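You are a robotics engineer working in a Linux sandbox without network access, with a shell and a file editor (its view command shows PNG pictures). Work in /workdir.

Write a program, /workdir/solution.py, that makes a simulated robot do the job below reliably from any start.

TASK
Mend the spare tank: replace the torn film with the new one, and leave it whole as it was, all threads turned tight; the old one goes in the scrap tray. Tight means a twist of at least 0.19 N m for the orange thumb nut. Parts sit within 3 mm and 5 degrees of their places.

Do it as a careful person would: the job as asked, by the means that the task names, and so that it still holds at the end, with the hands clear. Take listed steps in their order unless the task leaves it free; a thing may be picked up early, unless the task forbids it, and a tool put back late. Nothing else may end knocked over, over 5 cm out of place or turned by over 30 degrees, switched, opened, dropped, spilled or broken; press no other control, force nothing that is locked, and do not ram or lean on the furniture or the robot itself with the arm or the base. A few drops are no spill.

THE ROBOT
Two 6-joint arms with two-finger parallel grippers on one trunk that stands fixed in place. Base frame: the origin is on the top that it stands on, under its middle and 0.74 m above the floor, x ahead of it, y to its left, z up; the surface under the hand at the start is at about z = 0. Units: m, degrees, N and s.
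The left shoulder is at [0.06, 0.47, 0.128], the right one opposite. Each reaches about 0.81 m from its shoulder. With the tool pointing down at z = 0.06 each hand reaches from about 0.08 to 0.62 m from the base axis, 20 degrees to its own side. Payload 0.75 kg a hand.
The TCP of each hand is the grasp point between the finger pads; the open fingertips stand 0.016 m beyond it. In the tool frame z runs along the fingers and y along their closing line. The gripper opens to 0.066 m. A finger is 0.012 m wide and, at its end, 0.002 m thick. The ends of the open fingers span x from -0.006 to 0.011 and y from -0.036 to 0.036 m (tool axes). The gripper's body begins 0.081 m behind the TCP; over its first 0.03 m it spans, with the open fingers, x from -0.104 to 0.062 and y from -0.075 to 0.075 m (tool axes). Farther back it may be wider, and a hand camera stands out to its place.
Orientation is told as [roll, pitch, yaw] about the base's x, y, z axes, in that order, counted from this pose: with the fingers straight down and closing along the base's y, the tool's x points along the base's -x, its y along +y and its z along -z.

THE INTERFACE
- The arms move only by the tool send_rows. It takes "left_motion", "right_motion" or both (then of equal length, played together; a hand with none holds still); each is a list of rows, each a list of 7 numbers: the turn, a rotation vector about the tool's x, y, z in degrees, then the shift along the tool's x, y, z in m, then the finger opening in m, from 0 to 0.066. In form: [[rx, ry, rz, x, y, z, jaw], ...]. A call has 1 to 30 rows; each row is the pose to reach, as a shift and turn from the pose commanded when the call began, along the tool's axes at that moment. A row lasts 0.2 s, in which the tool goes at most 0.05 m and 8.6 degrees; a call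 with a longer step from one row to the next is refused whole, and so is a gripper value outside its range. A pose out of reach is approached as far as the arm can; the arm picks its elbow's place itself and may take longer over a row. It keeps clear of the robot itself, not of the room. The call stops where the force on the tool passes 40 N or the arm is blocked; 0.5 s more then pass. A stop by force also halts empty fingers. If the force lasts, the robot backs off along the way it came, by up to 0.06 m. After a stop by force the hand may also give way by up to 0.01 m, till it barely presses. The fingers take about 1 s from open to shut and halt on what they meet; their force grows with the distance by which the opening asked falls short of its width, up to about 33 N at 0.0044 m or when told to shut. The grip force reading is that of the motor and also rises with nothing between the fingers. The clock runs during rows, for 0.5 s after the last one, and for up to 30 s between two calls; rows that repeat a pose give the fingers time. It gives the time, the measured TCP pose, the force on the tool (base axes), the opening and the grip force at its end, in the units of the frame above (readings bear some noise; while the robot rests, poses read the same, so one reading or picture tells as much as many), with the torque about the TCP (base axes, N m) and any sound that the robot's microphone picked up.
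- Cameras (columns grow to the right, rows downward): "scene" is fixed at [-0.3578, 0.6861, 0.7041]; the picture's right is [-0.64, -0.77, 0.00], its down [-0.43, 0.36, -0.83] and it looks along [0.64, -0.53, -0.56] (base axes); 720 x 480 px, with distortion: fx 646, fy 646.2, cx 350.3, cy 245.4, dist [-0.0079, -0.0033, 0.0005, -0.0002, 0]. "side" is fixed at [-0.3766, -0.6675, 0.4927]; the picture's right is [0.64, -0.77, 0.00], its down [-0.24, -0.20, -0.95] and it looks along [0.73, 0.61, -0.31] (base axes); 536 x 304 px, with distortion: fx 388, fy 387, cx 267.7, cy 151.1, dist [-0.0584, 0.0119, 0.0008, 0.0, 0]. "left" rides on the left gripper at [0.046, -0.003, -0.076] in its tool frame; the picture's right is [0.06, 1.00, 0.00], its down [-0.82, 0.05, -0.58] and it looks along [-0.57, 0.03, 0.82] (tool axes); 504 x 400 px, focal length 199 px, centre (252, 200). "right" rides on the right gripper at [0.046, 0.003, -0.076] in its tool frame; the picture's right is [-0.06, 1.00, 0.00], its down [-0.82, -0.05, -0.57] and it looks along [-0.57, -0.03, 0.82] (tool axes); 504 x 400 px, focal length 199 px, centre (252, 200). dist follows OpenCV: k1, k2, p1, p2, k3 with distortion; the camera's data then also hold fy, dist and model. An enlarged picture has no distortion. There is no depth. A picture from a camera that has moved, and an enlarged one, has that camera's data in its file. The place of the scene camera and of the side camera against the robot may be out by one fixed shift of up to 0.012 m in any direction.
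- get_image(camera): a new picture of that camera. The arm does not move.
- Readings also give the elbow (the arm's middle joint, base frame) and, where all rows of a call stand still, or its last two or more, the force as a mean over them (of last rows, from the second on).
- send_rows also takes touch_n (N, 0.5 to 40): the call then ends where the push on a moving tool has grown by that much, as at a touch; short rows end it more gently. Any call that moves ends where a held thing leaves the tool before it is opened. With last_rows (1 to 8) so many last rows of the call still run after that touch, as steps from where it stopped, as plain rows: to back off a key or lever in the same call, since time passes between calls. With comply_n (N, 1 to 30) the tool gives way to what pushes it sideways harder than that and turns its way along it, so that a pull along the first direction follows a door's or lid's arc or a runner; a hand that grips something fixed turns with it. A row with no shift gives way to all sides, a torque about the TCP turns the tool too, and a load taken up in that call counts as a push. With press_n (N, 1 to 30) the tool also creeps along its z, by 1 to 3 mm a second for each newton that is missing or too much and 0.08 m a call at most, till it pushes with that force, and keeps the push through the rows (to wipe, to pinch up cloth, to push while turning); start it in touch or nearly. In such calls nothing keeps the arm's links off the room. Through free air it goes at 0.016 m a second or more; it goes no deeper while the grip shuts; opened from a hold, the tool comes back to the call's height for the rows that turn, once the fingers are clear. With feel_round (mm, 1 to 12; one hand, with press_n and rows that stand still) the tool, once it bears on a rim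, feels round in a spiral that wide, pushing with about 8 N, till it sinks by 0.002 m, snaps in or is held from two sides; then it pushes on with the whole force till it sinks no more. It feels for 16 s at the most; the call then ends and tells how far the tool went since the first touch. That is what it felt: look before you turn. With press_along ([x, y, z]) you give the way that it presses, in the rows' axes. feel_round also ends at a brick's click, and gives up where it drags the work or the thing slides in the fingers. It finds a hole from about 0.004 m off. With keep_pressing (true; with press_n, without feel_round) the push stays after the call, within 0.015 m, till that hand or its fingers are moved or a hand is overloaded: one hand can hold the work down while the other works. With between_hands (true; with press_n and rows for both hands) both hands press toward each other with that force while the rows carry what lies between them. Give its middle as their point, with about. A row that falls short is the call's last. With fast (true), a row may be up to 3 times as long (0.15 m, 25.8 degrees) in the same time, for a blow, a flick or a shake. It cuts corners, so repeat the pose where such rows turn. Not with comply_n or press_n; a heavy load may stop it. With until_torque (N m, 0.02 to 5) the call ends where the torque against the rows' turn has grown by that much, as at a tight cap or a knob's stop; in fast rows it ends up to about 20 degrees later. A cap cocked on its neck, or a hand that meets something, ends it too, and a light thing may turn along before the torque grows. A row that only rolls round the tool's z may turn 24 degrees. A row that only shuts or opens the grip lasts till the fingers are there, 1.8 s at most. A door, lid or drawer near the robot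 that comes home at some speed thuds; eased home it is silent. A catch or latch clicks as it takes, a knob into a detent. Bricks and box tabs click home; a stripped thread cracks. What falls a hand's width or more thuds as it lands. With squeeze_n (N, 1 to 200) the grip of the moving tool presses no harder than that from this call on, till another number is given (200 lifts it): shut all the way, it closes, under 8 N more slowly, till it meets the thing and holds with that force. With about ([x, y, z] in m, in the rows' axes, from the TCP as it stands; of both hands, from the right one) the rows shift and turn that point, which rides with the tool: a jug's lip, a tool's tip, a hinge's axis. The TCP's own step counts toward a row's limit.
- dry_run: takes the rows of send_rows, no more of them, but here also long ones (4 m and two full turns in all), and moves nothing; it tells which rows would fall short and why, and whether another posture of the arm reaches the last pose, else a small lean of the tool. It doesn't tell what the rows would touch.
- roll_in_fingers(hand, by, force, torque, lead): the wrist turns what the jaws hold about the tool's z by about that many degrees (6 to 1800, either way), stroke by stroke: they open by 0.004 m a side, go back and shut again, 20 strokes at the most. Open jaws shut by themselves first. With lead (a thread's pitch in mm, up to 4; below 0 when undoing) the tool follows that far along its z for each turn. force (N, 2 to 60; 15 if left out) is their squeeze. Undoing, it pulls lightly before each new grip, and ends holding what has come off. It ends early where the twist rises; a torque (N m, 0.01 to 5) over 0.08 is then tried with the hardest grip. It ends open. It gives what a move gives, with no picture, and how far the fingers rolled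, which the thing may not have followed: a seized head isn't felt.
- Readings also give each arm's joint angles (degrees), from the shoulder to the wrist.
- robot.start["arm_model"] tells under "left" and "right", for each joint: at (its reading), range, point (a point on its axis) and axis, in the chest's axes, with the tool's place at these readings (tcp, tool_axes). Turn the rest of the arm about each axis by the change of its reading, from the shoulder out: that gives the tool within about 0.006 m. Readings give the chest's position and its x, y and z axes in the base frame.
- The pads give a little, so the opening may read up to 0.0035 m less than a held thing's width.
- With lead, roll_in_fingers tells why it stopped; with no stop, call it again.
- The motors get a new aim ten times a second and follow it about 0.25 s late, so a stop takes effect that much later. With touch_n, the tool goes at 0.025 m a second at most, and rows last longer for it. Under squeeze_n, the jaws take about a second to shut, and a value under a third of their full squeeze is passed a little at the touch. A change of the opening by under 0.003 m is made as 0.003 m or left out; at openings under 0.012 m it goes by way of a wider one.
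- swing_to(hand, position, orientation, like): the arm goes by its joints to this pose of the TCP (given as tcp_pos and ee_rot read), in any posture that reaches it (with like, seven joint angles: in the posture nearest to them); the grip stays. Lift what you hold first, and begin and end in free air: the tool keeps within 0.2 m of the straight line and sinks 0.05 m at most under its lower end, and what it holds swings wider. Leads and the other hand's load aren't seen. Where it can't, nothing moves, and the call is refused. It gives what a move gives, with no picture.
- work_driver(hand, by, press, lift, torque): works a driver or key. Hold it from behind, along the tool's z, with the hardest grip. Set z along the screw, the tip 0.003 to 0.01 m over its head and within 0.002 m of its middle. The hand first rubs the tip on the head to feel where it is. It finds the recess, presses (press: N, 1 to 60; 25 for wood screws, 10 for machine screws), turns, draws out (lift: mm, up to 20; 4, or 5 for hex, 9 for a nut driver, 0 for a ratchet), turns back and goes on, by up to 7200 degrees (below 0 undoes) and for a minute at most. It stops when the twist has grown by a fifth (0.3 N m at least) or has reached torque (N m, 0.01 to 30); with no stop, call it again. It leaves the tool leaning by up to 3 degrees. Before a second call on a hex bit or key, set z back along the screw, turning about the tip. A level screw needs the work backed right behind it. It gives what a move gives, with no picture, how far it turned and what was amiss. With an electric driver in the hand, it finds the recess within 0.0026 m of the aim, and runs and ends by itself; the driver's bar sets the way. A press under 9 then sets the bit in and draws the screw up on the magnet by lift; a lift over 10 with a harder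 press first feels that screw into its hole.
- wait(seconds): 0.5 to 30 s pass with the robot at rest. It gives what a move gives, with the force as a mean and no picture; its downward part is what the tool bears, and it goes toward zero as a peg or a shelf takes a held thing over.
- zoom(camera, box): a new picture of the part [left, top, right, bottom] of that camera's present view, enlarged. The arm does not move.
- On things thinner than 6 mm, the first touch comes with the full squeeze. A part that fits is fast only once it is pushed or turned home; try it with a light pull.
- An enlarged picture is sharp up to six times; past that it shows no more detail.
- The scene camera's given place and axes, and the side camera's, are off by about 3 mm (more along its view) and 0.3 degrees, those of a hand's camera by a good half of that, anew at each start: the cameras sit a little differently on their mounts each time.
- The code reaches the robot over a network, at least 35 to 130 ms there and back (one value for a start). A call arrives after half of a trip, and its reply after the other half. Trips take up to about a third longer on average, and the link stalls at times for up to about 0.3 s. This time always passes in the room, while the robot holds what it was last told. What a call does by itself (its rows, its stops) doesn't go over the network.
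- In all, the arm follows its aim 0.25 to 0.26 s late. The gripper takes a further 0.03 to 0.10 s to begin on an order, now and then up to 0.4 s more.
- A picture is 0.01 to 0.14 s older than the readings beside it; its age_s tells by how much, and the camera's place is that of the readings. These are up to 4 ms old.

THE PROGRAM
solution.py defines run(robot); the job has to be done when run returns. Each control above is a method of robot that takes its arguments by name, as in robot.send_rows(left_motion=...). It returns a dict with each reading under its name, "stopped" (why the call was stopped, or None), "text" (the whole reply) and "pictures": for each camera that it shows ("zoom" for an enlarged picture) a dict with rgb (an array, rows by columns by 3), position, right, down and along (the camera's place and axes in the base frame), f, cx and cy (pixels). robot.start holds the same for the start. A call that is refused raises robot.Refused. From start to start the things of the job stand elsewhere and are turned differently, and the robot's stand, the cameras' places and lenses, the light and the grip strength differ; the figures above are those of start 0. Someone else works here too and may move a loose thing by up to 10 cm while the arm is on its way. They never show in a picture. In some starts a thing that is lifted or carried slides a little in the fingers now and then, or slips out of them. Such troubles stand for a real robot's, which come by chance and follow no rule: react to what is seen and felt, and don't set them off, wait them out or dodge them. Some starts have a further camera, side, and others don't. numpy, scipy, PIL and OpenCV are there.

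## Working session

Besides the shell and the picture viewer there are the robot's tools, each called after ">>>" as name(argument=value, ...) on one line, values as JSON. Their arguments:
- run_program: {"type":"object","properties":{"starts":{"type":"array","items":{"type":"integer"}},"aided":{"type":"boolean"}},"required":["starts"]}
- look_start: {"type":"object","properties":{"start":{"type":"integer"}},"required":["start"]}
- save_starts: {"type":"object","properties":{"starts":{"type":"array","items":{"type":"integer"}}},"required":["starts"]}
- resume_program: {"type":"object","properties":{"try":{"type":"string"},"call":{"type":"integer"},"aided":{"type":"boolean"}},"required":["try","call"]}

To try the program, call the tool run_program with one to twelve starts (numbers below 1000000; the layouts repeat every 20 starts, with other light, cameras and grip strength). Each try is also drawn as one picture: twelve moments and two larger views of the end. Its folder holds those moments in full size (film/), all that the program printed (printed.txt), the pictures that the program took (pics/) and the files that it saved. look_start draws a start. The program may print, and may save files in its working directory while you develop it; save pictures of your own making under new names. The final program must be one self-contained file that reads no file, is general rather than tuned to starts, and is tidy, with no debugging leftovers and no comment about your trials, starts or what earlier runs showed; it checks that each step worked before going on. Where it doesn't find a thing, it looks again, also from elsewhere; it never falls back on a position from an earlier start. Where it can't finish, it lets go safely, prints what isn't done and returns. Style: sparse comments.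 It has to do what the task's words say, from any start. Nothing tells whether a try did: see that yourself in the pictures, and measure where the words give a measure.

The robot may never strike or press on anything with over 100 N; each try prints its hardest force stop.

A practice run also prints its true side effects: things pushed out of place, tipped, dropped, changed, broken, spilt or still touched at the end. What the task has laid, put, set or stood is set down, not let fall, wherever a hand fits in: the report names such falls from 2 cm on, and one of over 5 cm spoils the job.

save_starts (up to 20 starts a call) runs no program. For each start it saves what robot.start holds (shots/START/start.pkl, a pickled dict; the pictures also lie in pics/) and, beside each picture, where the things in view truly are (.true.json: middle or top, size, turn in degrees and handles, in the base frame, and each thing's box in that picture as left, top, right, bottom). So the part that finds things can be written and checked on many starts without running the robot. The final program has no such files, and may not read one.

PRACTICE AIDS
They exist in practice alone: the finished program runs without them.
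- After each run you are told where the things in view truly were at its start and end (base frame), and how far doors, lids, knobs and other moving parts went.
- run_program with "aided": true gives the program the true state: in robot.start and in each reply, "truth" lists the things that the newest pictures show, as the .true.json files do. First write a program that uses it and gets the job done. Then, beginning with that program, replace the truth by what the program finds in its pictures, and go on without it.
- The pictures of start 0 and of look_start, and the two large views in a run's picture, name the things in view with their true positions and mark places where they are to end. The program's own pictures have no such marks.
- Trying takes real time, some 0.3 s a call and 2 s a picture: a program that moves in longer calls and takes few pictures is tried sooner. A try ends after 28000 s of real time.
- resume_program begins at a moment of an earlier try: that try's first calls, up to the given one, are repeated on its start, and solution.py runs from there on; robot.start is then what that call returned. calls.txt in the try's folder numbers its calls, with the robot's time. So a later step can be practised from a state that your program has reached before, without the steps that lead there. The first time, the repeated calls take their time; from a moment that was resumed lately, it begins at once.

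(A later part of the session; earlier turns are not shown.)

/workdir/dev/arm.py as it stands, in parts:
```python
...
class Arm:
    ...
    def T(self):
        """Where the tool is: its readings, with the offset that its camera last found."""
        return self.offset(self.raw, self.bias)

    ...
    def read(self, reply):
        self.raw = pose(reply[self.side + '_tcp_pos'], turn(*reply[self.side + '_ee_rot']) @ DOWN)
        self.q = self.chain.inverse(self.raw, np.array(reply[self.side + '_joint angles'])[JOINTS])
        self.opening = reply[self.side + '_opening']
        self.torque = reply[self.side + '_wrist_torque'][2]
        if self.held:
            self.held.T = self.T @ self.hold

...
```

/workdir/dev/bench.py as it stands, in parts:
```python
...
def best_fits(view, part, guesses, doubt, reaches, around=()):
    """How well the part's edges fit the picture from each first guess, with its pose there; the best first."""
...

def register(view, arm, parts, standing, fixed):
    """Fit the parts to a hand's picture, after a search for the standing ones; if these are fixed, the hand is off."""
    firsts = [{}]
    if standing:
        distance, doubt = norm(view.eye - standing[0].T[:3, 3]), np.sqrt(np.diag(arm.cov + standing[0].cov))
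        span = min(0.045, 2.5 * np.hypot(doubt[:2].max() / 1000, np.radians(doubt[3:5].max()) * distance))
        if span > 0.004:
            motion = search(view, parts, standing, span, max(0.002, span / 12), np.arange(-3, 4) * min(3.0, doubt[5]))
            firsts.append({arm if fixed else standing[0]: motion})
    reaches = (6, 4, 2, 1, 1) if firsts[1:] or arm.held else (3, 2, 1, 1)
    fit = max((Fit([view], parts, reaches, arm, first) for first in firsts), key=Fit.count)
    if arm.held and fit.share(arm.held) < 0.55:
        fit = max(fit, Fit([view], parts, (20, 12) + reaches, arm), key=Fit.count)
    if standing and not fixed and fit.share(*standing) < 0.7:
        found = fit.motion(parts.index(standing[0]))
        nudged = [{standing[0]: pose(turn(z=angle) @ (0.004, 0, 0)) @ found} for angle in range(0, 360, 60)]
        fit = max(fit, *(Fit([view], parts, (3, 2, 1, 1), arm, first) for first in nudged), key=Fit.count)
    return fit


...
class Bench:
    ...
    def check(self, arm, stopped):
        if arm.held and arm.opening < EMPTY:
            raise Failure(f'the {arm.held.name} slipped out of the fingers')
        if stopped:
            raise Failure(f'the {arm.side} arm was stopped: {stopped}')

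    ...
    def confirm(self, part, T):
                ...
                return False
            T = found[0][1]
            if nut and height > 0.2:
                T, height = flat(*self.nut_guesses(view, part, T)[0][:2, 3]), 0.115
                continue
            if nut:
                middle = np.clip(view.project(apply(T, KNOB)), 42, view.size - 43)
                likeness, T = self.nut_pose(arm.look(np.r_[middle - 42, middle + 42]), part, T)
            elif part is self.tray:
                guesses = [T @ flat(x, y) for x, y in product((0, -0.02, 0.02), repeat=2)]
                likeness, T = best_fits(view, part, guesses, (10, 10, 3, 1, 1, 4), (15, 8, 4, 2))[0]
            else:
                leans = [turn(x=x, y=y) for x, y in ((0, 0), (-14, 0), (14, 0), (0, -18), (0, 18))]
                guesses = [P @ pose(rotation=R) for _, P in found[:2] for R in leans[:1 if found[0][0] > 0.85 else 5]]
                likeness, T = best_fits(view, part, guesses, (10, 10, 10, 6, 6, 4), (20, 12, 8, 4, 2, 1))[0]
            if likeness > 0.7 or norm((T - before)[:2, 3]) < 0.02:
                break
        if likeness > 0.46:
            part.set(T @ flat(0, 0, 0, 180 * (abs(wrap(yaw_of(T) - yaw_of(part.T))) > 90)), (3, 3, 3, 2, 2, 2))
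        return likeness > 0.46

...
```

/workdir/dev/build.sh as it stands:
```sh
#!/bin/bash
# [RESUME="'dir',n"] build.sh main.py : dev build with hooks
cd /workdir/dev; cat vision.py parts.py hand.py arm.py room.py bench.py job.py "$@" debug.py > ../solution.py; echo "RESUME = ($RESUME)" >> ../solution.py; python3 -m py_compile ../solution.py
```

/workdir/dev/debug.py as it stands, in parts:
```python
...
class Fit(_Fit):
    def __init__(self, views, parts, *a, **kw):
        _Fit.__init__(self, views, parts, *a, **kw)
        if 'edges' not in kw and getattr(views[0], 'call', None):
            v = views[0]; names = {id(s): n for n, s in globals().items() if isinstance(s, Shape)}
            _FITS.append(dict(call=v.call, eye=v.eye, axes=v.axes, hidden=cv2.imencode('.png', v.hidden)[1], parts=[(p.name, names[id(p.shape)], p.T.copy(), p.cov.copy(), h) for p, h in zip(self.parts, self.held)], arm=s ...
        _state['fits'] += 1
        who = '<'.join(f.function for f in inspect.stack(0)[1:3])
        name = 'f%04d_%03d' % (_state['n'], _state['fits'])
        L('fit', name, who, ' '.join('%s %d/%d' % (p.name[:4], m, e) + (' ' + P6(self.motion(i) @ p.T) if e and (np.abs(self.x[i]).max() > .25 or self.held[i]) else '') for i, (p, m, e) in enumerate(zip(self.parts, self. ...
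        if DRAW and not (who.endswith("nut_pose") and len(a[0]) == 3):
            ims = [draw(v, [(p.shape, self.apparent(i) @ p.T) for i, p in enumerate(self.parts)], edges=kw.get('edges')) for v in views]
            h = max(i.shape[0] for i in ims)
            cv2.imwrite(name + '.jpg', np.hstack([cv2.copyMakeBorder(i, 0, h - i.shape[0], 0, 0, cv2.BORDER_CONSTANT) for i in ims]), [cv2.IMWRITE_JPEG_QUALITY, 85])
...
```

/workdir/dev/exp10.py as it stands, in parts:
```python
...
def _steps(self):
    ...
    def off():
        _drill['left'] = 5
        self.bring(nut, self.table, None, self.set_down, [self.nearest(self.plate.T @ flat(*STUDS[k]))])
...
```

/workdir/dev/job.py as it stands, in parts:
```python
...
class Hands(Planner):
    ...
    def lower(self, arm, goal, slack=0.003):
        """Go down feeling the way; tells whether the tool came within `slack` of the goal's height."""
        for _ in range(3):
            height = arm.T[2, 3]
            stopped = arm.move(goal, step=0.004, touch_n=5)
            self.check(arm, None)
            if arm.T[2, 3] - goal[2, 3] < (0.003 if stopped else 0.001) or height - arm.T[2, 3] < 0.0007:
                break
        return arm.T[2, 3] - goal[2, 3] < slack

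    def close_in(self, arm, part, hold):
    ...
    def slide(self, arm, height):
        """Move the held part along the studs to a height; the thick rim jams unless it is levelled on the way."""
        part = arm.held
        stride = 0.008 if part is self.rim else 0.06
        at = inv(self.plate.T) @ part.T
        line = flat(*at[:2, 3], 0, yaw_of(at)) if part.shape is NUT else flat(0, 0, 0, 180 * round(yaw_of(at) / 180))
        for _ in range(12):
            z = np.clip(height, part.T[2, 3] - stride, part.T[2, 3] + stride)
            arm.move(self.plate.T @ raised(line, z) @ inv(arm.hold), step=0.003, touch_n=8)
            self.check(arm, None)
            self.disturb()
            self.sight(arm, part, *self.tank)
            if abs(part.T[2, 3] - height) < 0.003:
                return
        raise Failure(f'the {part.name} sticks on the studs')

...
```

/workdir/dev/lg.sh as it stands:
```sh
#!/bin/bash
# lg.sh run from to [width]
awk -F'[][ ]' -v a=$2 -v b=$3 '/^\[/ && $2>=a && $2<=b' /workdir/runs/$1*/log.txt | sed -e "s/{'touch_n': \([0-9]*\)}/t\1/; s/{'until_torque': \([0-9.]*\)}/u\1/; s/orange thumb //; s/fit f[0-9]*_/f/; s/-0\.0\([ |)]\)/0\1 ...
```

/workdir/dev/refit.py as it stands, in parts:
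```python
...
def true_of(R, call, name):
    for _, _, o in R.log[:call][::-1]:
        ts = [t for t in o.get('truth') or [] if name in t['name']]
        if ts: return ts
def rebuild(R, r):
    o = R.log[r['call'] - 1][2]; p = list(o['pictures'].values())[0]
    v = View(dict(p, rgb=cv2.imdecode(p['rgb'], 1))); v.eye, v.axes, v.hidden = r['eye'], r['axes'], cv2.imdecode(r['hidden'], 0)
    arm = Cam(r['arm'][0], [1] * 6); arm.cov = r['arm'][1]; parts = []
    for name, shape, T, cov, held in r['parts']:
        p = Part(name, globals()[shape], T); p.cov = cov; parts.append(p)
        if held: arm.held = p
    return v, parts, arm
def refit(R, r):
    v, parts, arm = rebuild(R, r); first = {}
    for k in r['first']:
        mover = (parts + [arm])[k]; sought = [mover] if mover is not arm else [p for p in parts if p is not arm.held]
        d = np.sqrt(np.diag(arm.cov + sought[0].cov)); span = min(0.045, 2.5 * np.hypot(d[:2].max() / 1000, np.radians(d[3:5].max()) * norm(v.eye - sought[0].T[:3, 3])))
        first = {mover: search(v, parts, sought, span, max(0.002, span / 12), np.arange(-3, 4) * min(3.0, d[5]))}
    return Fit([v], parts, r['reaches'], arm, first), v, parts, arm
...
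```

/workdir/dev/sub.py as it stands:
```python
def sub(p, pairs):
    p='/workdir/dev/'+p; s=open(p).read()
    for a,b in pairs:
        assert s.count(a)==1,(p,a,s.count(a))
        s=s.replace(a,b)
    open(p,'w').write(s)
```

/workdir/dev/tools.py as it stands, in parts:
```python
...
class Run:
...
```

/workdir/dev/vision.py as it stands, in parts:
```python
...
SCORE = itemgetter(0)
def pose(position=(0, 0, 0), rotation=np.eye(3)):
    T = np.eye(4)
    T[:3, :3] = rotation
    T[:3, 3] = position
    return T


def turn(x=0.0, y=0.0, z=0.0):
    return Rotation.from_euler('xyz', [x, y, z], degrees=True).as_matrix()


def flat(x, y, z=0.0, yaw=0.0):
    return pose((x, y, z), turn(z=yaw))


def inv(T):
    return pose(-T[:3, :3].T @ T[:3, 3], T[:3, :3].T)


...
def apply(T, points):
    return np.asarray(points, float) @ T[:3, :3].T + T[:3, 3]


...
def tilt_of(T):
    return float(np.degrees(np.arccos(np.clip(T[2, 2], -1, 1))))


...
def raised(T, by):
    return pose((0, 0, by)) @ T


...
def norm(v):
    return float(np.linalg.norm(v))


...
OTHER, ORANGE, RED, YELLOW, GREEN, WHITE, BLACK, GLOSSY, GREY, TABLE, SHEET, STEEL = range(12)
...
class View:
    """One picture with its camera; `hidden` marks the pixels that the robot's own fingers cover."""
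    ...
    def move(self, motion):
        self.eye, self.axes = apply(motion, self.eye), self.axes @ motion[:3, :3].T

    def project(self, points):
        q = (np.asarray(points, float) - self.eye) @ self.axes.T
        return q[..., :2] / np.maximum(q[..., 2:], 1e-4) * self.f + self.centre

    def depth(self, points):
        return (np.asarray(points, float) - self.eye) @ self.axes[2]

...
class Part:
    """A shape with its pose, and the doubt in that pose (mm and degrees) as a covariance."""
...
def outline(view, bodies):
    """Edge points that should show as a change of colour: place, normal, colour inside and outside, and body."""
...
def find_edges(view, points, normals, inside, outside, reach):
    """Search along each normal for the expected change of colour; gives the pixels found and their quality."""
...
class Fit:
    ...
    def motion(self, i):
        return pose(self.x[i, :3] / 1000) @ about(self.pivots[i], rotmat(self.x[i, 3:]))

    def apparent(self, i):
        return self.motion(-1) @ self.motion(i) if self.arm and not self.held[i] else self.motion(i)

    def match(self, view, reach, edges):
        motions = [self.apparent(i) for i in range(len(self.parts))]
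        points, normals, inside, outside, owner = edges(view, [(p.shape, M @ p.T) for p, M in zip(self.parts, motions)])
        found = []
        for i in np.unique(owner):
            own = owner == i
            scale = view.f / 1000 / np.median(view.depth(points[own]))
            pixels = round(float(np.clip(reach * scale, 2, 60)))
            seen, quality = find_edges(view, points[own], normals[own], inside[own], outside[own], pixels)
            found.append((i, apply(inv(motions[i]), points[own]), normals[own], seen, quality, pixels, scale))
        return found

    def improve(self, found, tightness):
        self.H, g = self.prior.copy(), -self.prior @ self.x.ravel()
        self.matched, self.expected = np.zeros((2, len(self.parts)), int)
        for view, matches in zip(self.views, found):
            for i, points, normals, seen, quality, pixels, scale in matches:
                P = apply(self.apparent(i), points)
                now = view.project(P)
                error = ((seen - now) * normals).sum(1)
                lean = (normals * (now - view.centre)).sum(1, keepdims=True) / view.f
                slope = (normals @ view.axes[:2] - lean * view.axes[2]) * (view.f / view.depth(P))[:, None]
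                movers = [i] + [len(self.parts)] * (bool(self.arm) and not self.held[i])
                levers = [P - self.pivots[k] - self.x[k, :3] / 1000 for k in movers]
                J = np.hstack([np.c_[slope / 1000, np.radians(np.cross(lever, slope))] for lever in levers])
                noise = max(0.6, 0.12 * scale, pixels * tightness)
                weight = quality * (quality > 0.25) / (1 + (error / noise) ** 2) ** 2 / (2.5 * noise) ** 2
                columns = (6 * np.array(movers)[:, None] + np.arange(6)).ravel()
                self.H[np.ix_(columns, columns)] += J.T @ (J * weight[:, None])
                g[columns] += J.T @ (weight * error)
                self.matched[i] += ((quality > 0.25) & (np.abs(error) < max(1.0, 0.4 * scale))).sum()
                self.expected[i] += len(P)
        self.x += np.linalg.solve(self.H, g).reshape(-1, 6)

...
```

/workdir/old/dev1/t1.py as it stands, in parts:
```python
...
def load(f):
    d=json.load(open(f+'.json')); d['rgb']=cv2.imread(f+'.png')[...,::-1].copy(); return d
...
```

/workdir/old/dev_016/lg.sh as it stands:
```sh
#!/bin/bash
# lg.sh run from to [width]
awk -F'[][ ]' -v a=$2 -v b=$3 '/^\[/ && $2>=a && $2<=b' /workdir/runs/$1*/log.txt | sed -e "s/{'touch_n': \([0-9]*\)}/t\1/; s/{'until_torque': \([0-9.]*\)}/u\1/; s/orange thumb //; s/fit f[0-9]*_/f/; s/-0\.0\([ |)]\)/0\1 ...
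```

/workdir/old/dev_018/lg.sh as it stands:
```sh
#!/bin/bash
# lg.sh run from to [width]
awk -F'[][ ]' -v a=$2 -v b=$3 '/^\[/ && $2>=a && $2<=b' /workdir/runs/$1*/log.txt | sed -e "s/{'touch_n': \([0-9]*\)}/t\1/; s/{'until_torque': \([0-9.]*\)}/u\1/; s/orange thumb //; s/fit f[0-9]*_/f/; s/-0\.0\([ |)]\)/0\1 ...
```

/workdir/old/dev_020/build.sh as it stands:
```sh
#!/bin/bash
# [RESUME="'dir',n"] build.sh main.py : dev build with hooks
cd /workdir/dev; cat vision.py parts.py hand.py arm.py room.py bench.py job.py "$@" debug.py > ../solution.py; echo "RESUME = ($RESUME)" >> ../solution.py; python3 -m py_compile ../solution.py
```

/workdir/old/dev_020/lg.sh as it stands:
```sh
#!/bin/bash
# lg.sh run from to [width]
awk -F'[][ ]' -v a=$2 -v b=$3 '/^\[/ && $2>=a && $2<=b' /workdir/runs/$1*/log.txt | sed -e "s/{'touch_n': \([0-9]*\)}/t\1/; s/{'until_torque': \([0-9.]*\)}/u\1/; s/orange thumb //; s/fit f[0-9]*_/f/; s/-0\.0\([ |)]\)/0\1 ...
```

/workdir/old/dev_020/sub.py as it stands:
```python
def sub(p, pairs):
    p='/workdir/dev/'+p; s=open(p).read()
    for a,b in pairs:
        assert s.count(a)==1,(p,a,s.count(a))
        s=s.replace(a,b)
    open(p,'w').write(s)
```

View /tmp/a.jpg

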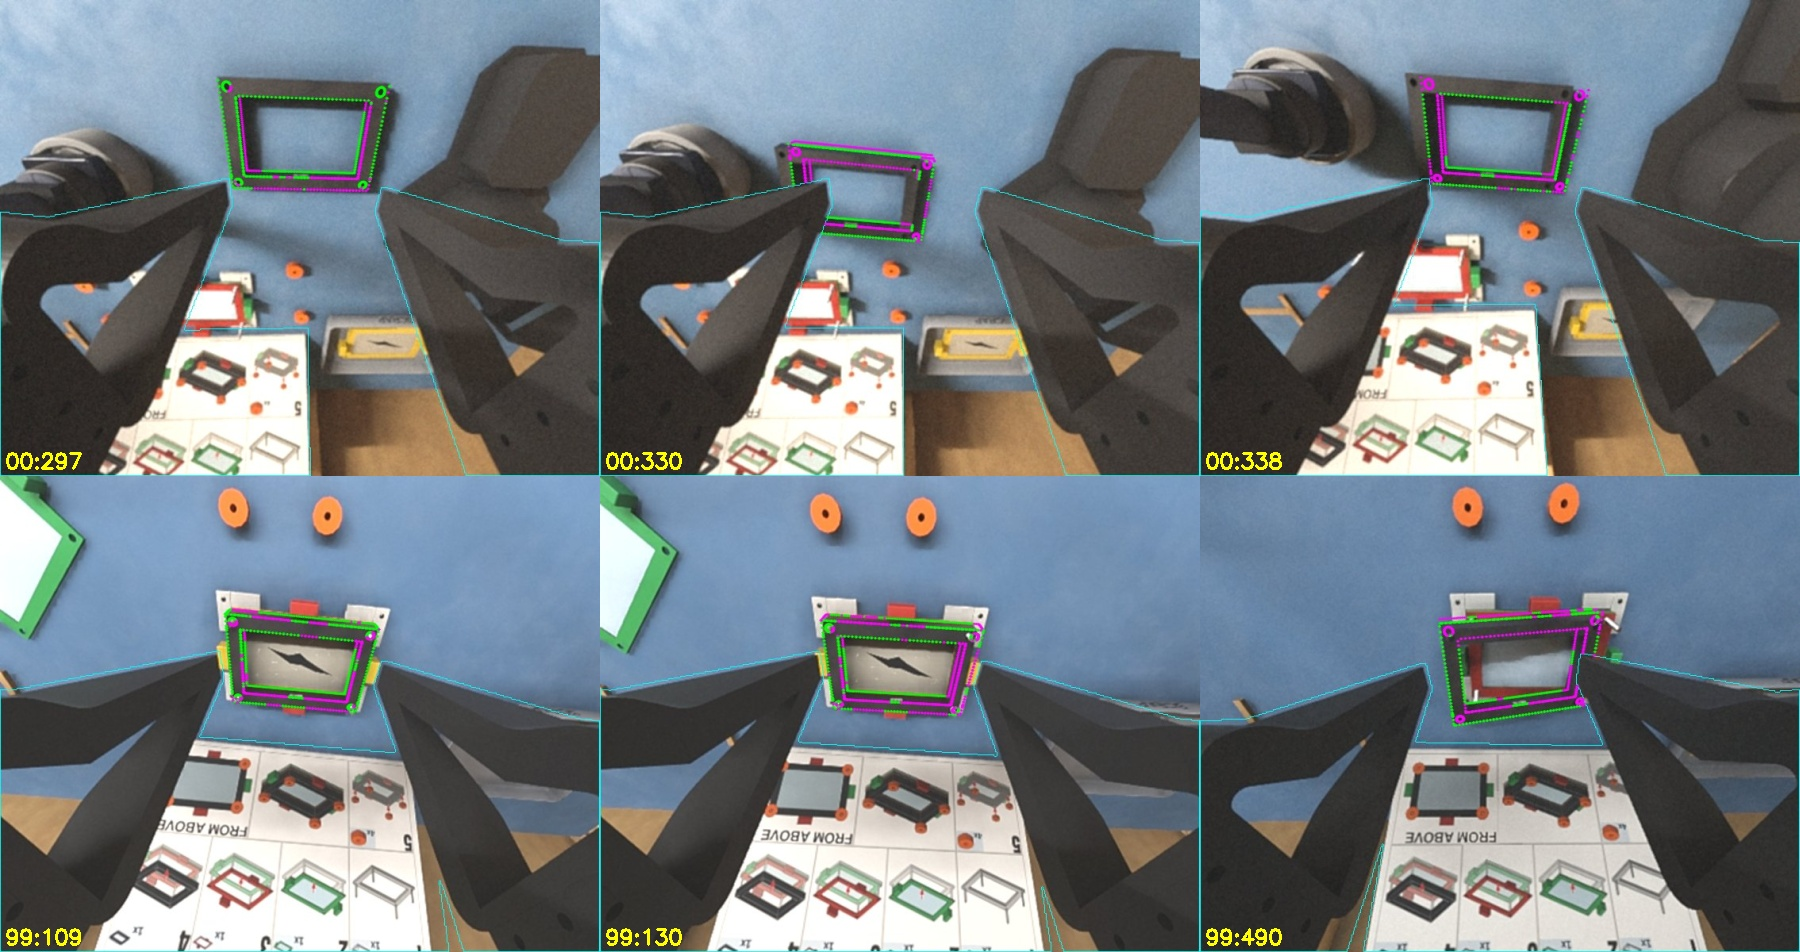

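```bash
cd /workdir; dev/lg.sh 022_start99 560 608 220 | grep -v "best_fits" | awk '!(/genexpr/ && prev ~ /genexpr/) {print} {prev=$0}' | sed 's/_dropping<//; s/<genexpr><register//' | cut -c1-170 | tail -75; for d in runs/020* runs/022*; do echo -n "${d: -3}:$(grep -c 'STOP.*slide' $d/log.txt)/$(grep -c 'send.*slide' $d/log.txt) "; done
```

```text
[567 1024s] send l 3 [277.3 18.2 74.9] [-3.0 -0.5 -87.6] F [0.8 -1.8 -1.1] Tz 0.03 op 12.0 33.1 settle
[568 1026s] send l 3 [277.4 18.2 75.1] [-3.0 -0.5 -87.6] F [0.9 -2.4 -1.3] Tz 0.04 op 12.0 32.9 settle
[569 1027s] send l 3 [275.6 18. 75.2] [-3.1 -0.5 -87.7] F [0.9 -1.3 -1.2] Tz 0.04 op 12.0 33.0 settle
[569 1027s] TRUTH red gasket (339 13 64 y-90 t1)
[570 1027s] f418  stop 35/48 new 161/171 gask 151/155 (338.9 9.9 54.1|0.1 -0.1 -0.1) arm [0.26 0.31 0.23 -0.08 0.06 -0.06]
[570 1027s] OFFSET [-1.2 -0.5 41.6 -1.2 -0.4 41.8 -1.2 -0.4 42.3 -1.2 -0.5 42.1]
[571 1028s] send l 3 [276.8 18.4 74.1] [-3.1 -0.7 -87.7] F [2.5 -4.2 -0.5] Tz 0.01 op 12.0 32.9 settle
[571 1028s] TRUTH red gasket (340 13 63 y-90 t1)
[572 1028s] f420  stop 37/47 new 158/169 gask 147/151 (339.9 10.0 52.9|-0.1 -0.1 0) arm [-0.02 -0. -0.04 -0.02 0.04 0. ]
[572 1028s] OFFSET [0. -0.1 40.9 0. -0.1 41.2 0. -0.1 41. 0. -0.1 40.8]
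[573 1030s] send l 6 t5 [276.6 19.2 74.4] [-3.3 -0.7 -87.8] F [-1.5 1.7 0.6] Tz -0.01 op 12.0 33.3 STOP row 2 lower
[573 1030s] TRUTH red gasket (340 14 63 y-90 t1)
[574 1030s] f421  stop 39/49 new 153/164 gask 148/153 (339.7 10.8 53.1|0 0 -0.1) arm [0.12 0.11 0.11 -0.05 0.03 -0.05]
[574 1030s] OFFSET [-0.4 0.6 41. -0.4 0.5 41. -0.3 0.5 41. -0.3 0.6 41. ]
[575 1036s] send l 24 [277.8 16.9 71.1] [-3.3 -1.0 -87.5] F [2.9 -5.4 -0.4] Tz 0.01 op 12.0 33.0 slip_on<carry
[575 1036s] TRUTH new film (339 11 22 y-90 t3)
[575 1036s] TRUTH red gasket (341 12 59 y-90 t1)
[575 1036s] TRUTH steel bottom plate (340 10 28 y-90 t3)
[576 1037s] send l 5 t5 [277.6 16.9 68.6] [-3.1 -1.0 -87.6] F [0.8 -0.5 1.9] Tz -0.06 op 12.0 33.1 lower
[576 1037s] TRUTH new film (339 11 22 y-90 t4)
[576 1037s] TRUTH red gasket (341 11 58 y-90 t1)
[576 1037s] TRUTH steel bottom plate (340 10 28 y-90 t4)
[577 1039s] send l 5 t5 [277.4 16.9 62. ] [-3.0 -1.1 -87.7] F [-0.1 -2.0 1.1] Tz -0.01 op 12.0 32.6 lower
[577 1039s] TRUTH red gasket (341 11 51 y-91 t1)
[578 1039s] f422  stop 35/50 plat 9/25 new 127/129 gask 146/152 (340.5 8.5 41.3|-0.2 -0.3 0) arm [0. 0.7 0.17 0.01 0.04 0.02]
[578 1039s] OFFSET [0.9 -2.6 29.1 0.9 -2.4 29.6 0.6 -2.4 29.2 0.6 -2.6 28.6]
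[579 1042s] send l 12 t8 [276.4 17.6 37.7] [-3.4 -1.6 -87.7] F [-0.3 -0.3 2.7] Tz 0.01 op 12.0 32.1 STOP row 12 slide
[579 1042s] TRUTH new film (339 11 22 y-90 t3)
[579 1042s] TRUTH red gasket (339 11 26 y-91 t1)
[579 1042s] TRUTH steel bottom plate (340 11 28 y-90 t3)
[580 1042s] f423  stop 36/57 plat 21/50 (340.0 10.2 0|0.0 0 0) new 21/30 gask 103/105 (339.4 8.3 16.4|-0.8 0 0) arm [0.25 0.46 0.24 0.03 -0.04 -0.01]
[581 1044s] send l 4 t8 [277.1 17.3 39.3] [-3.3 -1.4 -87.5] F [-1.8 2.8 0.0] Tz -0.01 op 12.0 32.7 slide
[581 1044s] TRUTH red gasket (340 11 28 y-91 t1)
[581 1044s] TRUTH steel bottom plate (340 10 28 y-90 t3)
[582 1044s] f424  stop 38/58 plat 28/52 new 32/32 (340.4 8.8 8.0|0 0 0.0) gask 95/102 (339.9 7.8 17.8|-0.7 0 0.2) arm [0. 0.18 -0.04 -0.03 -0.06 0.07]
[583 1045s] send l 4 t8 [277.3 17.3 38.3] [-3.0 -1.2 -87.5] F [0.1 -2.4 2.5] Tz 0.04 op 12.0 33.2 slide
[583 1045s] TRUTH new film (340 11 22 y-91 t3)
[583 1045s] TRUTH red gasket (340 11 27 y-91 t1)
[584 1045s] f425  stop 37/58 plat 27/55 new 32/32 gask 116/123 (340.1 7.7 17.2|-0.3 -0.2 0.2) arm [-0.14 0.07 -0.05 0.01 -0.03 0.04]
[585 1047s] send l 4 t8 [277.7 17.4 37.7] [-3.0 -1.3 -87.8] F [-0.4 -0.6 5.7] Tz 0.16 op 12.0 32.8 slide
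[586 1047s] f426  stop 36/64 plat 29/56 new 34/51 (340.9 8.9 8.0|0 0 0.3) gask 118/126 (340.6 7.3 16.6|-0.5 -0.2 -0.1) arm [0.06 0.14 0.1 -0.01 -0.03 0.02]
[587 1048s] send l 4 t8 [277.7 17.4 37.6] [-2.9 -1.2 -87.8] F [-0.4 -1.3 7.7] Tz -0.09 op 12.0 32.7 slide
[588 1048s] f427  stop 43/74 plat 50/133 (340.2 10.0 0|0.0 0 -0.3) new 34/56 gask 126/133 (340.6 7.2 16.6|-0.4 -0.3 -0.2) arm [-0.05 0.02 -0.03 0.01 -0.03 0. ]
[589 1050s] send l 4 t8 [277.8 17.5 37.4] [-2.8 -1.4 -87.8] F [-1.2 -1.3 6.6] Tz 0.17 op 12.0 32.7 slide
[590 1050s] f428  stop 40/68 plat 35/77 new 34/42 (341.4 8.9 8.0|0 0 0.6) gask 129/140 (340.8 7.2 16.5|-0.8 -0.4 -0.2) arm [0.05 0.16 0.05 -0.01 -0.01 0.02]
[591 1052s] send l 4 t8 [277.7 17.6 37.4] [-2.8 -1.4 -87.9] F [0.0 -4.1 6.0] Tz 0.08 op 12.0 32.5 slide
[592 1052s] f429  stop 45/73 plat 57/105 (340.6 10.2 0|0.0 0 -0.4) new 32/33 gask 127/140 (340.6 7.1 16.5|-0.8 -0.4 -0.3) arm [0.14 0.05 -0. -0. 0.02 0.01]
[593 1054s] send l 4 t8 [277.7 17.5 37.4] [-3.0 -1.1 -88.1] F [-0.1 -3.8 7.4] Tz 0.28 op 12.0 33.3 slide
[593 1054s] TRUTH steel bottom plate (340 10 28 y-91 t3)
[594 1054s] f430  stop 44/70 plat 52/85 new 34/41 gask 124/138 (340.4 6.8 16.3|-0.8 -0.3 -0.4) arm [0. 0.03 0.03 0.01 0.02 0.01]
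[595 1055s] send l 4 t8 [277.6 17.6 37.4] [-3.0 -1.1 -88.3] F [-0.2 -4.8 7.8] Tz 0.16 op 12.0 33.1 slide
[595 1055s] TRUTH new film (340 11 22 y-91 t2)
[596 1055s] f431  stop 36/63 plat 21/50 new 32/40 gask 116/121 (340.4 6.7 16.3|-0.8 -0.3 -0.5) arm [-0.01 0.03 0.09 0.01 0.02 0.01]
[597 1057s] send l 4 t8 [277.5 17.5 37.4] [-3.1 -0.9 -88.5] F [-0.5 -2.6 7.0] Tz 0.14 op 12.0 33.0 slide
[597 1057s] TRUTH new film (340 11 22 y-91 t3)
[598 1057s] f432  stop 35/62 plat 20/52 new 33/39 gask 115/119 (340.3 6.4 16.2|-0.9 -0.3 -0.6) arm [-0.01 -0.02 0.04 0.01 0.01 0.01]
[599 1058s] send l 4 t8 [277.5 17.5 37.4] [-3.2 -0.7 -88.5] F [-1.0 -3.3 8.3] Tz 0.02 op 12.0 33.2 slide
[599 1058s] TRUTH red gasket (340 11 26 y-91 t1)
[600 1058s] f433  stop 39/62 plat 21/51 new 33/39 gask 115/119 (340.3 6.5 16.1|-0.9 -0.2 -0.6) arm [-0.02 -0.03 0.04 0.01 0.01 0.01]
[601 1060s] send l 4 t8 [277.6 17.4 37.4] [-3.3 -0.4 -88.5] F [-2.1 -3.0 7.7] Tz 0.04 op 12.0 32.8 slide
[601 1060s] TRUTH new film (340 11 22 y-91 t2)
[602 1060s] f434  stop 38/62 plat 22/53 new 30/37 gask 116/119 (340.3 6.5 16.0|-0.9 -0.1 -0.6) arm [0.03 -0.01 0.04 0.01 0.01 0.01]
[603 1062s] send l 4 t5 [277.3 17.4 37.3] [-3.3 -0.4 -88.5] F [-0.5 0.6 0.9] Tz 0 op 12.0 33.2 STOP row 4 lower
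[603 1062s] TRUTH new film (340 11 22 y-91 t3)
[604 1063s] send l 2 [277.3 17.3 37.3] [-3.3 -0.4 -88.6] F [-0.4 1.0 -0.5] Tz 0.01 op 27.8 0.1 grip<release
[604 1063s] TRUTH new film (340 11 22 y-91 t4)
[604 1063s] TRUTH red gasket (341 10 24 y-91 t4)
[604 1063s] TRUTH steel bottom plate (341 10 28 y-91 t4)
[605 1065s] send l 6 [276.5 16.4 75.6] [-3.2 -0.9 -88.9] F [0.2 0.2 -1.1] Tz 0 op 27.8 0 release
[606 1065s] f435  stop 57/91 plat 25/62 new 18/54 gask 108/214 (340.9 10.2 12.3|0.2 0.8 -0.6) arm [-0.83 -1.05 -0.06 -0.07 0.12 -0.3 ]
[606 1065s] SEATED True [1.0778 -0.4127 -0.0053 1.4852]
[606 1065s] STEP putting the rim back
[606 1065s] CARRY rim left -0.04711774084379215 (88.9 185.0 21.1|0.1 0.1 -90.8)
[607 1068s] send l 4 [276.8 16.1 91.8] [-3.2 -0.8 -89.0] F [0.5 0.1 -2.3] Tz -0.03 op 27.8 0.1 rise
[608 1070s] send l 11 [94. 192.8 86.7] [-2.2 0.7 -89.1] F [0.3 -1.8 0.3] Tz -0.01 op 30.8 0.1 travel
t80:0/19 t81:0/20 t82:0/17 t83:1/21 t84:0/20 t85:0/20 t86:1/22 t87:1/21 t88:1/19 t89:0/19 t90:0/18 t91:0/20 100:0/15 101:0/22 102:0/26 103:0/19 105:0/22 t93:0/28 t94:0/27 t95:3/22 t96:0/19 t97:0/29 t98:0/35 t99:31/80 
```

```bash
cd /workdir; cat > dev/t21.py <<'E'
import glob,pickle,sys,numpy as np,re
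np.set_printoptions(precision=1,suppress=True,linewidth=200)
for pat in sys.argv[1:]:
  for d in sorted(glob.glob('/workdir/runs/%s*'%pat)):
    last={}; out=[]
    for l in open(d+'/log.txt'):
        m=re.match(r"\[(\d+) \d+s\] send (\w) (\d+) (\{.*?\})? *\[ *(\S+) +(\S+) +(\S+) *\].*?op (\S+) \S+ (STOP row +(\d+))?.*?(\S+)$",l.strip())
        if not m: continue
        z=float(m[7])
        if m[4] and 'touch' in m[4] and m[9] and int(m[10])<int(m[3])-2:
            out.append('%s:%s %s/%s %.0f>%.0f'%(m[1],m[11].replace('_dropping<','')[:9],m[10],m[3],last[m[2]],z))
        last[m[2]]=z
    print(d[-3:],len(out),' | '.join(out)[:420])
E
python3 dev/t21.py 018 020 022
```

```text
t61 0 
t62 0 
t63 0 
t64 0 
t65 0 
t66 0 
t67 0 
t68 1 397:lower<is_ 3/6 71>66
t69 0 
t70 0 
t71 0 
t72 0 
t80 0 
t81 0 
t82 0 
t83 0 
t84 0 
t85 0 
t86 0 
t87 0 
t88 0 
t89 0 
t90 0 
t91 0 
100 0 
101 1 525:lower 2/5 68>68
102 0 
103 1 258:lower 4/7 58>51
105 0 
t93 0 
t94 0 
t95 3 217:slide 6/18 37>47 | 219:slide 7/15 47>49 | 221:slide 11/14 49>67
t96 0 
t97 1 241:lower 2/12 53>52
t98 0 
t99 32 250:slide 5/18 31>35 | 252:slide 7/16 35>37 | 254:slide 6/16 37>36 | 256:slide 6/16 36>36 | 258:slide 7/16 36>40 | 260:slide 6/15 40>40 | 262:slide 8/15 40>42 | 264:slide 7/14 42>42 | 266:slide 5/14 42>43 | 268:slide 8/14 43>46 | 270:slide 7/13 46>47 | 272:slide 6/12 47>47 | 274:lower 5/10 47>30 | 478:slide 8/18 30>44 | 480:slide 6/13 44>45 | 482:slide 10/13 45>52 | 484:slide 8/11 52>55 | 486:slide 6/9 55>56 | 488:sl
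```

```bash
cd /workdir; python3 - <<'E'
exec(open('/workdir/dev/sub.py').read())
sub('job.py',[("""        for _ in range(3):
            height = arm.T[2, 3]
            stopped = arm.move(goal, step=0.004, touch_n=5)
            self.check(arm, None)
            if arm.T[2, 3] - goal[2, 3] < (0.003 if stopped else 0.001) or height - arm.T[2, 3] < 0.0007:
                break
        return arm.T[2, 3] - goal[2, 3] < slack
""","""        touch, left = 5, arm.T[2, 3] - goal[2, 3]
        for _ in range(5):
            stopped = arm.move(goal, step=0.004, touch_n=touch)
            self.check(arm, None)
            before, left = left, arm.T[2, 3] - goal[2, 3]
            stuck = before - left < 0.0007
            if left < (0.003 if stopped else 0.001) or stuck and (left < slack or touch > 5):
                break
            # The joints' friction can feel like a light touch.
            touch = 12 if stuck else touch
        return left < slack
"""),
("""        stride = 0.008 if part is self.rim else 0.06
""","""        stride, touch = 0.008 if part is self.rim else 0.06, 8
"""),
("""            arm.move(self.plate.T @ raised(line, z) @ inv(arm.hold), step=0.003, touch_n=8)
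""","""            if arm.move(self.plate.T @ raised(line, z) @ inv(arm.hold), step=0.003, touch_n=touch):
                stride, touch = min(stride, 0.015), min(touch + 3, 20)
""")])
E
cat > dev/t22.py <<'E'
# rim: shares of right and wrong fits, all edges and sure edges only
exec(open('/workdir/dev/refit.py').read().split("if __name__")[0])
for f in('arm','room','bench'): exec(open('/workdir/dev/%s.py'%f).read())
def shares(fit,v,i):
    bodies=[(p.shape,fit.apparent(k)@p.T) for k,p in enumerate(fit.parts)]
    P,N,a,b,o=outline(v,bodies); m=o==i; P,N,a,b=P[m],N[m],a[m],b[m]
    if len(P)<5: return 0,0,0
    scale=v.f/1000/np.median(v.depth(P)); seen,q=find_edges(v,P,N,a,b,round(float(np.clip(scale,2,60))))
    hit=(q>.25)&(np.abs(((seen-v.project(P))*N).sum(1))<max(1,.4*scale)); sure=~(np.isin(a,(BLACK,GLOSSY))&np.isin(b,(BLACK,GLOSSY)))
    return hit.mean(),hit[sure].mean(),sure.sum()
rng=np.random.default_rng(0); right=[]; wrong=[]
for d in sorted(sum((glob.glob('/workdir/runs/%s*'%p) for p in sys.argv[1:]),[])):
    run=d.split('/')[-1]; R=Run(run); calls={}
    for r in pickle.load(open(d+'/fits.pkl','rb')):
        if r['who'] in('<genexpr>','register') and r['arm'] is not None: calls.setdefault(r['call'],[]).append(r)
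    for c,rs in calls.items():
        k=[list(r['first'])[0] for r in rs if r['first']]
        if not k or k[0]==len(rs[0]['parts']) or rs[0]['parts'][k[0]][1]!='RIM': continue
        i=k[0]; v,parts,arm=rebuild(R,rs[0]); fit=register(v,arm,parts,[parts[i]],False); s=shares(fit,v,i); right.append(s)
        if s[0]<.58 or s[1]<.6: print(run[-3:],c,'right %.2f %.2f %d'%s)
        if rng.random()<.5:
            a=rng.uniform(0,360); T0=fit.motion(i)@parts[i].T; parts[i].T=pose(turn(z=a)@(rng.uniform(.03,.1),0,0))@parts[i].T
            fit=register(v,arm,parts,[parts[i]],False)
            if norm((fit.motion(i)@parts[i].T-T0)[:3,3])>.006: wrong.append(shares(fit,v,i))
for n,a in(('right',right),('wrong',wrong)):
    a=np.array(a); print(n,len(a)); print(np.histogram(a[:,0],np.arange(0,1.01,.05))[0]); print(np.histogram(a[:,1],np.arange(0,1.01,.05))[0])
E
(python3 dev/t22.py 020 > /tmp/o1 2>&1 &  python3 dev/t22.py 022 > /tmp/o2 2>&1; wait); cat /tmp/o1 /tmp/o2
```

```text
t80 208 right 0.49 0.83 201
t82 218 right 0.44 0.76 180
t83 221 right 0.75 0.50 155
t86 243 right 0.63 0.52 157
t88 244 right 0.70 0.56 168
right 68
[ 0  0  0  0  0  0  0  0  1  1  0  1  3  2  7 12 27 12  2  0]
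[ 0  0  0  0  0  0  0  0  0  1  1  1  1  3  4 10 28 14  1  4]
wrong 29
[5 6 3 4 2 3 1 2 0 1 0 1 1 0 0 0 0 0 0 0]
[9 3 2 2 1 2 2 4 2 1 1 0 0 0 0 0 0 0 0 0]
100 458 right 0.10 0.01 327
101 242 right 0.72 0.50 171
102 228 right 0.50 0.80 188
102 249 right 0.53 0.81 189
103 253 right 0.73 0.59 148
105 270 right 0.64 0.49 157
t95 402 right 0.11 0.01 243
t96 226 right 0.64 0.57 160
t97 235 right 0.70 0.56 176
t97 256 right 0.66 0.57 178
t98 490 right 0.58 0.70 272
t98 533 right 0.48 0.65 253
t99 193 right 0.53 0.69 297
t99 326 right 0.73 0.56 156
right 118
[ 0  1  1  0  0  0  0  0  0  1  3  4  9  7 26 29 22 12  3  0]
[ 2  0  0  0  0  0  0  0  0  2  0  5  4  3  9 33 29 16  8  7]
wrong 55
[12  8  2 13  4  3  3  2  2  1  0  1  3  0  0  0  0  1  0  0]
[25  4  5  2  2  5  2  1  3  1  0  1  0  0  0  2  2  0  0  0]
```

```bash
cd /workdir; python3 - <<'E'
exec(open('/workdir/dev/sub.py').read())
sub('vision.py',[("""        found = []
        for i in np.unique(owner):
""","""        # Edges between two black faces often do not show; a miss there counts half.
        due = 1 - 0.5 * (np.isin(inside, (BLACK, GLOSSY)) & np.isin(outside, (BLACK, GLOSSY)))
        found = []
        for i in np.unique(owner):
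"""),
("normals[own], seen, quality, pixels, scale))","normals[own], seen, quality, due[own], pixels, scale))"),
("np.zeros((2, len(self.parts)), int)","np.zeros((2, len(self.parts)))"),
("for i, points, normals, seen, quality, pixels, scale in matches:","for i, points, normals, seen, quality, due, pixels, scale in matches:"),
("""                self.matched[i] += ((quality > 0.25) & (np.abs(error) < max(1.0, 0.4 * scale))).sum()
                self.expected[i] += len(P)
""","""                hit = (quality > 0.25) & (np.abs(error) < max(1.0, 0.4 * scale))
                self.matched[i] += hit.sum()
                self.expected[i] += np.maximum(hit, due).sum()
""")])
sub('bench.py',[("""            elif part is self.tray:
                guesses = [T @ flat(x, y) for x, y in product((0, -0.02, 0.02), repeat=2)]
                likeness, T = best_fits(view, part, guesses, (10, 10, 3, 1, 1, 4), (15, 8, 4, 2))[0]
            else:
                leans = [turn(x=x, y=y) for x, y in ((0, 0), (-14, 0), (14, 0), (0, -18), (0, 18))]
                guesses = [P @ pose(rotation=R) for _, P in found[:2] for R in leans[:1 if found[0][0] > 0.85 else 5]]
                likeness, T = best_fits(view, part, guesses, (10, 10, 10, 6, 6, 4), (20, 12, 8, 4, 2, 1))[0]
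""","""            elif part is self.tray:
                guesses = [T @ flat(x, y) for x, y in product((0, -0.02, 0.02), repeat=2)]
                likeness, T = best_fits(view, part, guesses, (10, 10, 3, 1, 1, 4), (15, 8, 4, 2))[0]
            else:
                likeness, T = frame_pose(view, part, [T for _, T in found[:2]])
"""),
("""def register(view""","""def frame_pose(view, part, guesses):
    \"\"\"The likeness and the pose of a film, the gasket or the rim, which may lie aslant.\"\"\"
    doubt, reaches = (10, 10, 10, 6, 6, 4), (20, 12, 8, 4, 2, 1)
    best = best_fits(view, part, guesses, doubt, reaches)[0]
    if best[0] < 0.85:
        leans = [pose(rotation=turn(x=x, y=y)) for x, y in ((-14, 0), (14, 0), (0, -18), (0, 18))]
        best = max(best, *best_fits(view, part, [T @ lean for T in guesses for lean in leans], doubt, reaches), key=SCORE)
        nudged = [best[1] @ flat(x, y) for x, y in product((0, -0.012, 0.012), repeat=2)]
        best = max(best, *best_fits(view, part, nudged, doubt, reaches[2:]), key=SCORE)
    return best


def register(view""")])
E
cat > dev/t23.py <<'E'
# frame_pose on the recorded pictures of confirm
exec(open('/workdir/dev/refit.py').read().split("if __name__")[0])
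for f in('arm','room','bench'): exec(open('/workdir/dev/%s.py'%f).read())
import time
for d in sorted(sum((glob.glob('/workdir/runs/%s*'%p) for p in sys.argv[2:]),[])):
    run=d.split('/')[-1]; R=Run(run); calls={}
    for r in pickle.load(open(d+'/fits.pkl','rb')):
        if r['who']=='best_fits' and len(r['reaches'])==6 and sys.argv[1] in r['parts'][0][0]: calls.setdefault(r['call'],[]).append(r)
    for c,rs in calls.items():
        r=rs[0]; p=list(R.log[c-1][2]['pictures'].values())[0]
        v=View(dict(p,rgb=cv2.imdecode(p['rgb'],1))); v.eye,v.axes,v.hidden=r['eye'],r['axes'],cv2.imdecode(r['hidden'],0)
        name,shape=r['parts'][0][:2]; part=Part(name,globals()[shape],np.eye(4)); step=5 if len(rs)>2 else 1
        t=time.time(); like,T=frame_pose(v,part,[q['parts'][0][2] for q in rs[::step]])
        tr=true_of(R,c,name)[0]; old=max(q['matched'][0]/(q['expected'][0]+8) for q in rs)
        print(run[-3:],c,name,'%.2f -> %.2f'%(old,like),((apply(T,(0,0,.01))-tr['centre'])*1000).round(),'tilt %.0f/%.0f'%(tilt_of(T),tr['tilt']),'%.1fs'%(time.time()-t))
E
(python3 dev/t23.py rim 022 > /tmp/o1 2>&1 & sed -i 's/return hit.mean(),hit\[sure\].mean()/return fit.share(fit.parts[i]),hit[sure].mean()/' dev/t22.py; python3 dev/t22.py 020 022_start9 > /tmp/o2 2>&1; wait); cat /tmp/o1 /tmp/o2
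```

```text
100 454 rim 0.64 -> 0.71 [ 9. -1. -0.] tilt 1/0 2.0s
100 461 rim 0.45 -> 0.57 [ 6. -1.  3.] tilt 5/0 1.7s
100 463 rim 0.39 -> 0.66 [ 9. -0. -0.] tilt 1/0 2.0s
100 469 rim 0.42 -> 0.47 [10.  7. 25.] tilt 17/0 2.4s
101 490 rim 0.69 -> 0.76 [ 7.  4. -3.] tilt 13/14 1.9s
102 187 rim 0.59 -> 0.70 [3. 2. 1.] tilt 1/0 2.5s
102 441 rim 0.73 -> 0.82 [ 4.  2. -1.] tilt 0/0 2.0s
103 202 rim 0.49 -> 0.61 [ 7. -5. -3.] tilt 12/12 1.9s
103 551 rim 0.82 -> 0.85 [ 7. -4. -4.] tilt 12/12 2.1s
105 208 rim 0.40 -> 0.48 [ 2. -6. -4.] tilt 11/22 1.7s
105 211 rim 0.67 -> 0.76 [ 5.  2. -1.] tilt 21/22 1.7s
105 487 rim 0.67 -> 0.76 [ 8.  3. -0.] tilt 0/0 1.7s
t93 189 rim 0.89 -> 0.89 [ 1.  7. -1.] tilt 0/0 0.2s
t93 208 rim 0.89 -> 0.89 [-2.  7.  0.] tilt 0/0 0.2s
t93 508 rim 0.66 -> 0.72 [-2.  8. -1.] tilt 0/0 1.8s
t94 185 rim 0.57 -> 0.68 [ 9.  1. -1.] tilt 1/0 1.7s
t94 471 rim 0.80 -> 0.86 [12. -6.  0.] tilt 0/0 0.2s
t95 189 rim 0.74 -> 0.80 [-3. -3. -0.] tilt 15/15 1.8s
t95 405 rim 0.72 -> 0.82 [-1. -1.  1.] tilt 0/0 1.6s
t95 428 rim 0.79 -> 0.85 [-5.  1.  2.] tilt 1/0 0.2s
t96 389 rim 0.74 -> 0.79 [-9. -9. -1.] tilt 12/12 1.6s
t97 195 rim 0.68 -> 0.75 [ 6.  7. -3.] tilt 1/0 1.9s
t97 441 rim 0.76 -> 0.78 [ 4.  8. -2.] tilt 14/16 2.1s
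t98 206 rim 0.54 -> 0.66 [ 3.  6. -1.] tilt 2/0 1.8s
t98 486 rim 0.62 -> 0.69 [ 4.  6. -3.] tilt 0/0 2.0s
t99 191 rim 0.57 -> 0.68 [ 0. -5. -0.] tilt 1/0 1.9s
t99 196 rim 0.45 -> 0.56 [-3.  1.  6.] tilt 4/0 1.9s
t99 203 rim 0.52 -> 0.69 [ 0. -2. -1.] tilt 1/0 1.7s
t99 635 rim 0.45 -> 0.60 [ 1. -1. -2.] tilt 15/15 1.7s
t99 642 rim 0.42 -> 0.55 [-6. 10.  4.] tilt 13/15 1.7s
t99 645 rim 0.40 -> 0.50 [-2. -2. -3.] tilt 15/15 2.1s
t99 649 rim 0.62 -> 0.73 [-0. -0. -1.] tilt 15/15 2.2s
t99 653 rim 0.49 -> 0.63 [ 1. -1. -2.] tilt 15/15 2.3s
t82 218 right 0.58 0.76 180
t83 221 right 0.77 0.50 155
t86 243 right 0.70 0.52 157
t88 244 right 0.74 0.54 168
t95 402 right 0.14 0.01 243
t96 226 right 0.71 0.57 160
t97 235 right 0.74 0.56 176
t97 256 right 0.72 0.57 178
t98 533 right 0.57 0.65 253
t99 326 right 0.76 0.56 156
right 142
[ 0  0  1  0  0  0  0  0  0  0  0  2  2  4 11 24 40 43 15  0]
[ 1  0  0  0  0  0  0  0  0  1  2  4  5  6  7 28 45 27  6 10]
wrong 63
[10  4  5  6  9 10  2  7  3  1  2  0  3  1  0  0  0  0  0  0]
[22  7  4  3  2  5  4  7  4  2  3  0  0  0  0  0  0  0  0  0]
```

```bash
cd /workdir; sed -i 's/%s %d\/%d/%s %d\/%d/' dev/debug.py; python3 - <<'E'
s=open('/workdir/dev/exp10.py').read()
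s=s.replace("_drill['left'] = 5","_drill['left'] = 4")
open('/workdir/dev/exp10.py','w').write(s)
E
dev/build.sh exp10.py; rm -rf runs/01[6-7]* runs/019*
```

```text
(no output)
```

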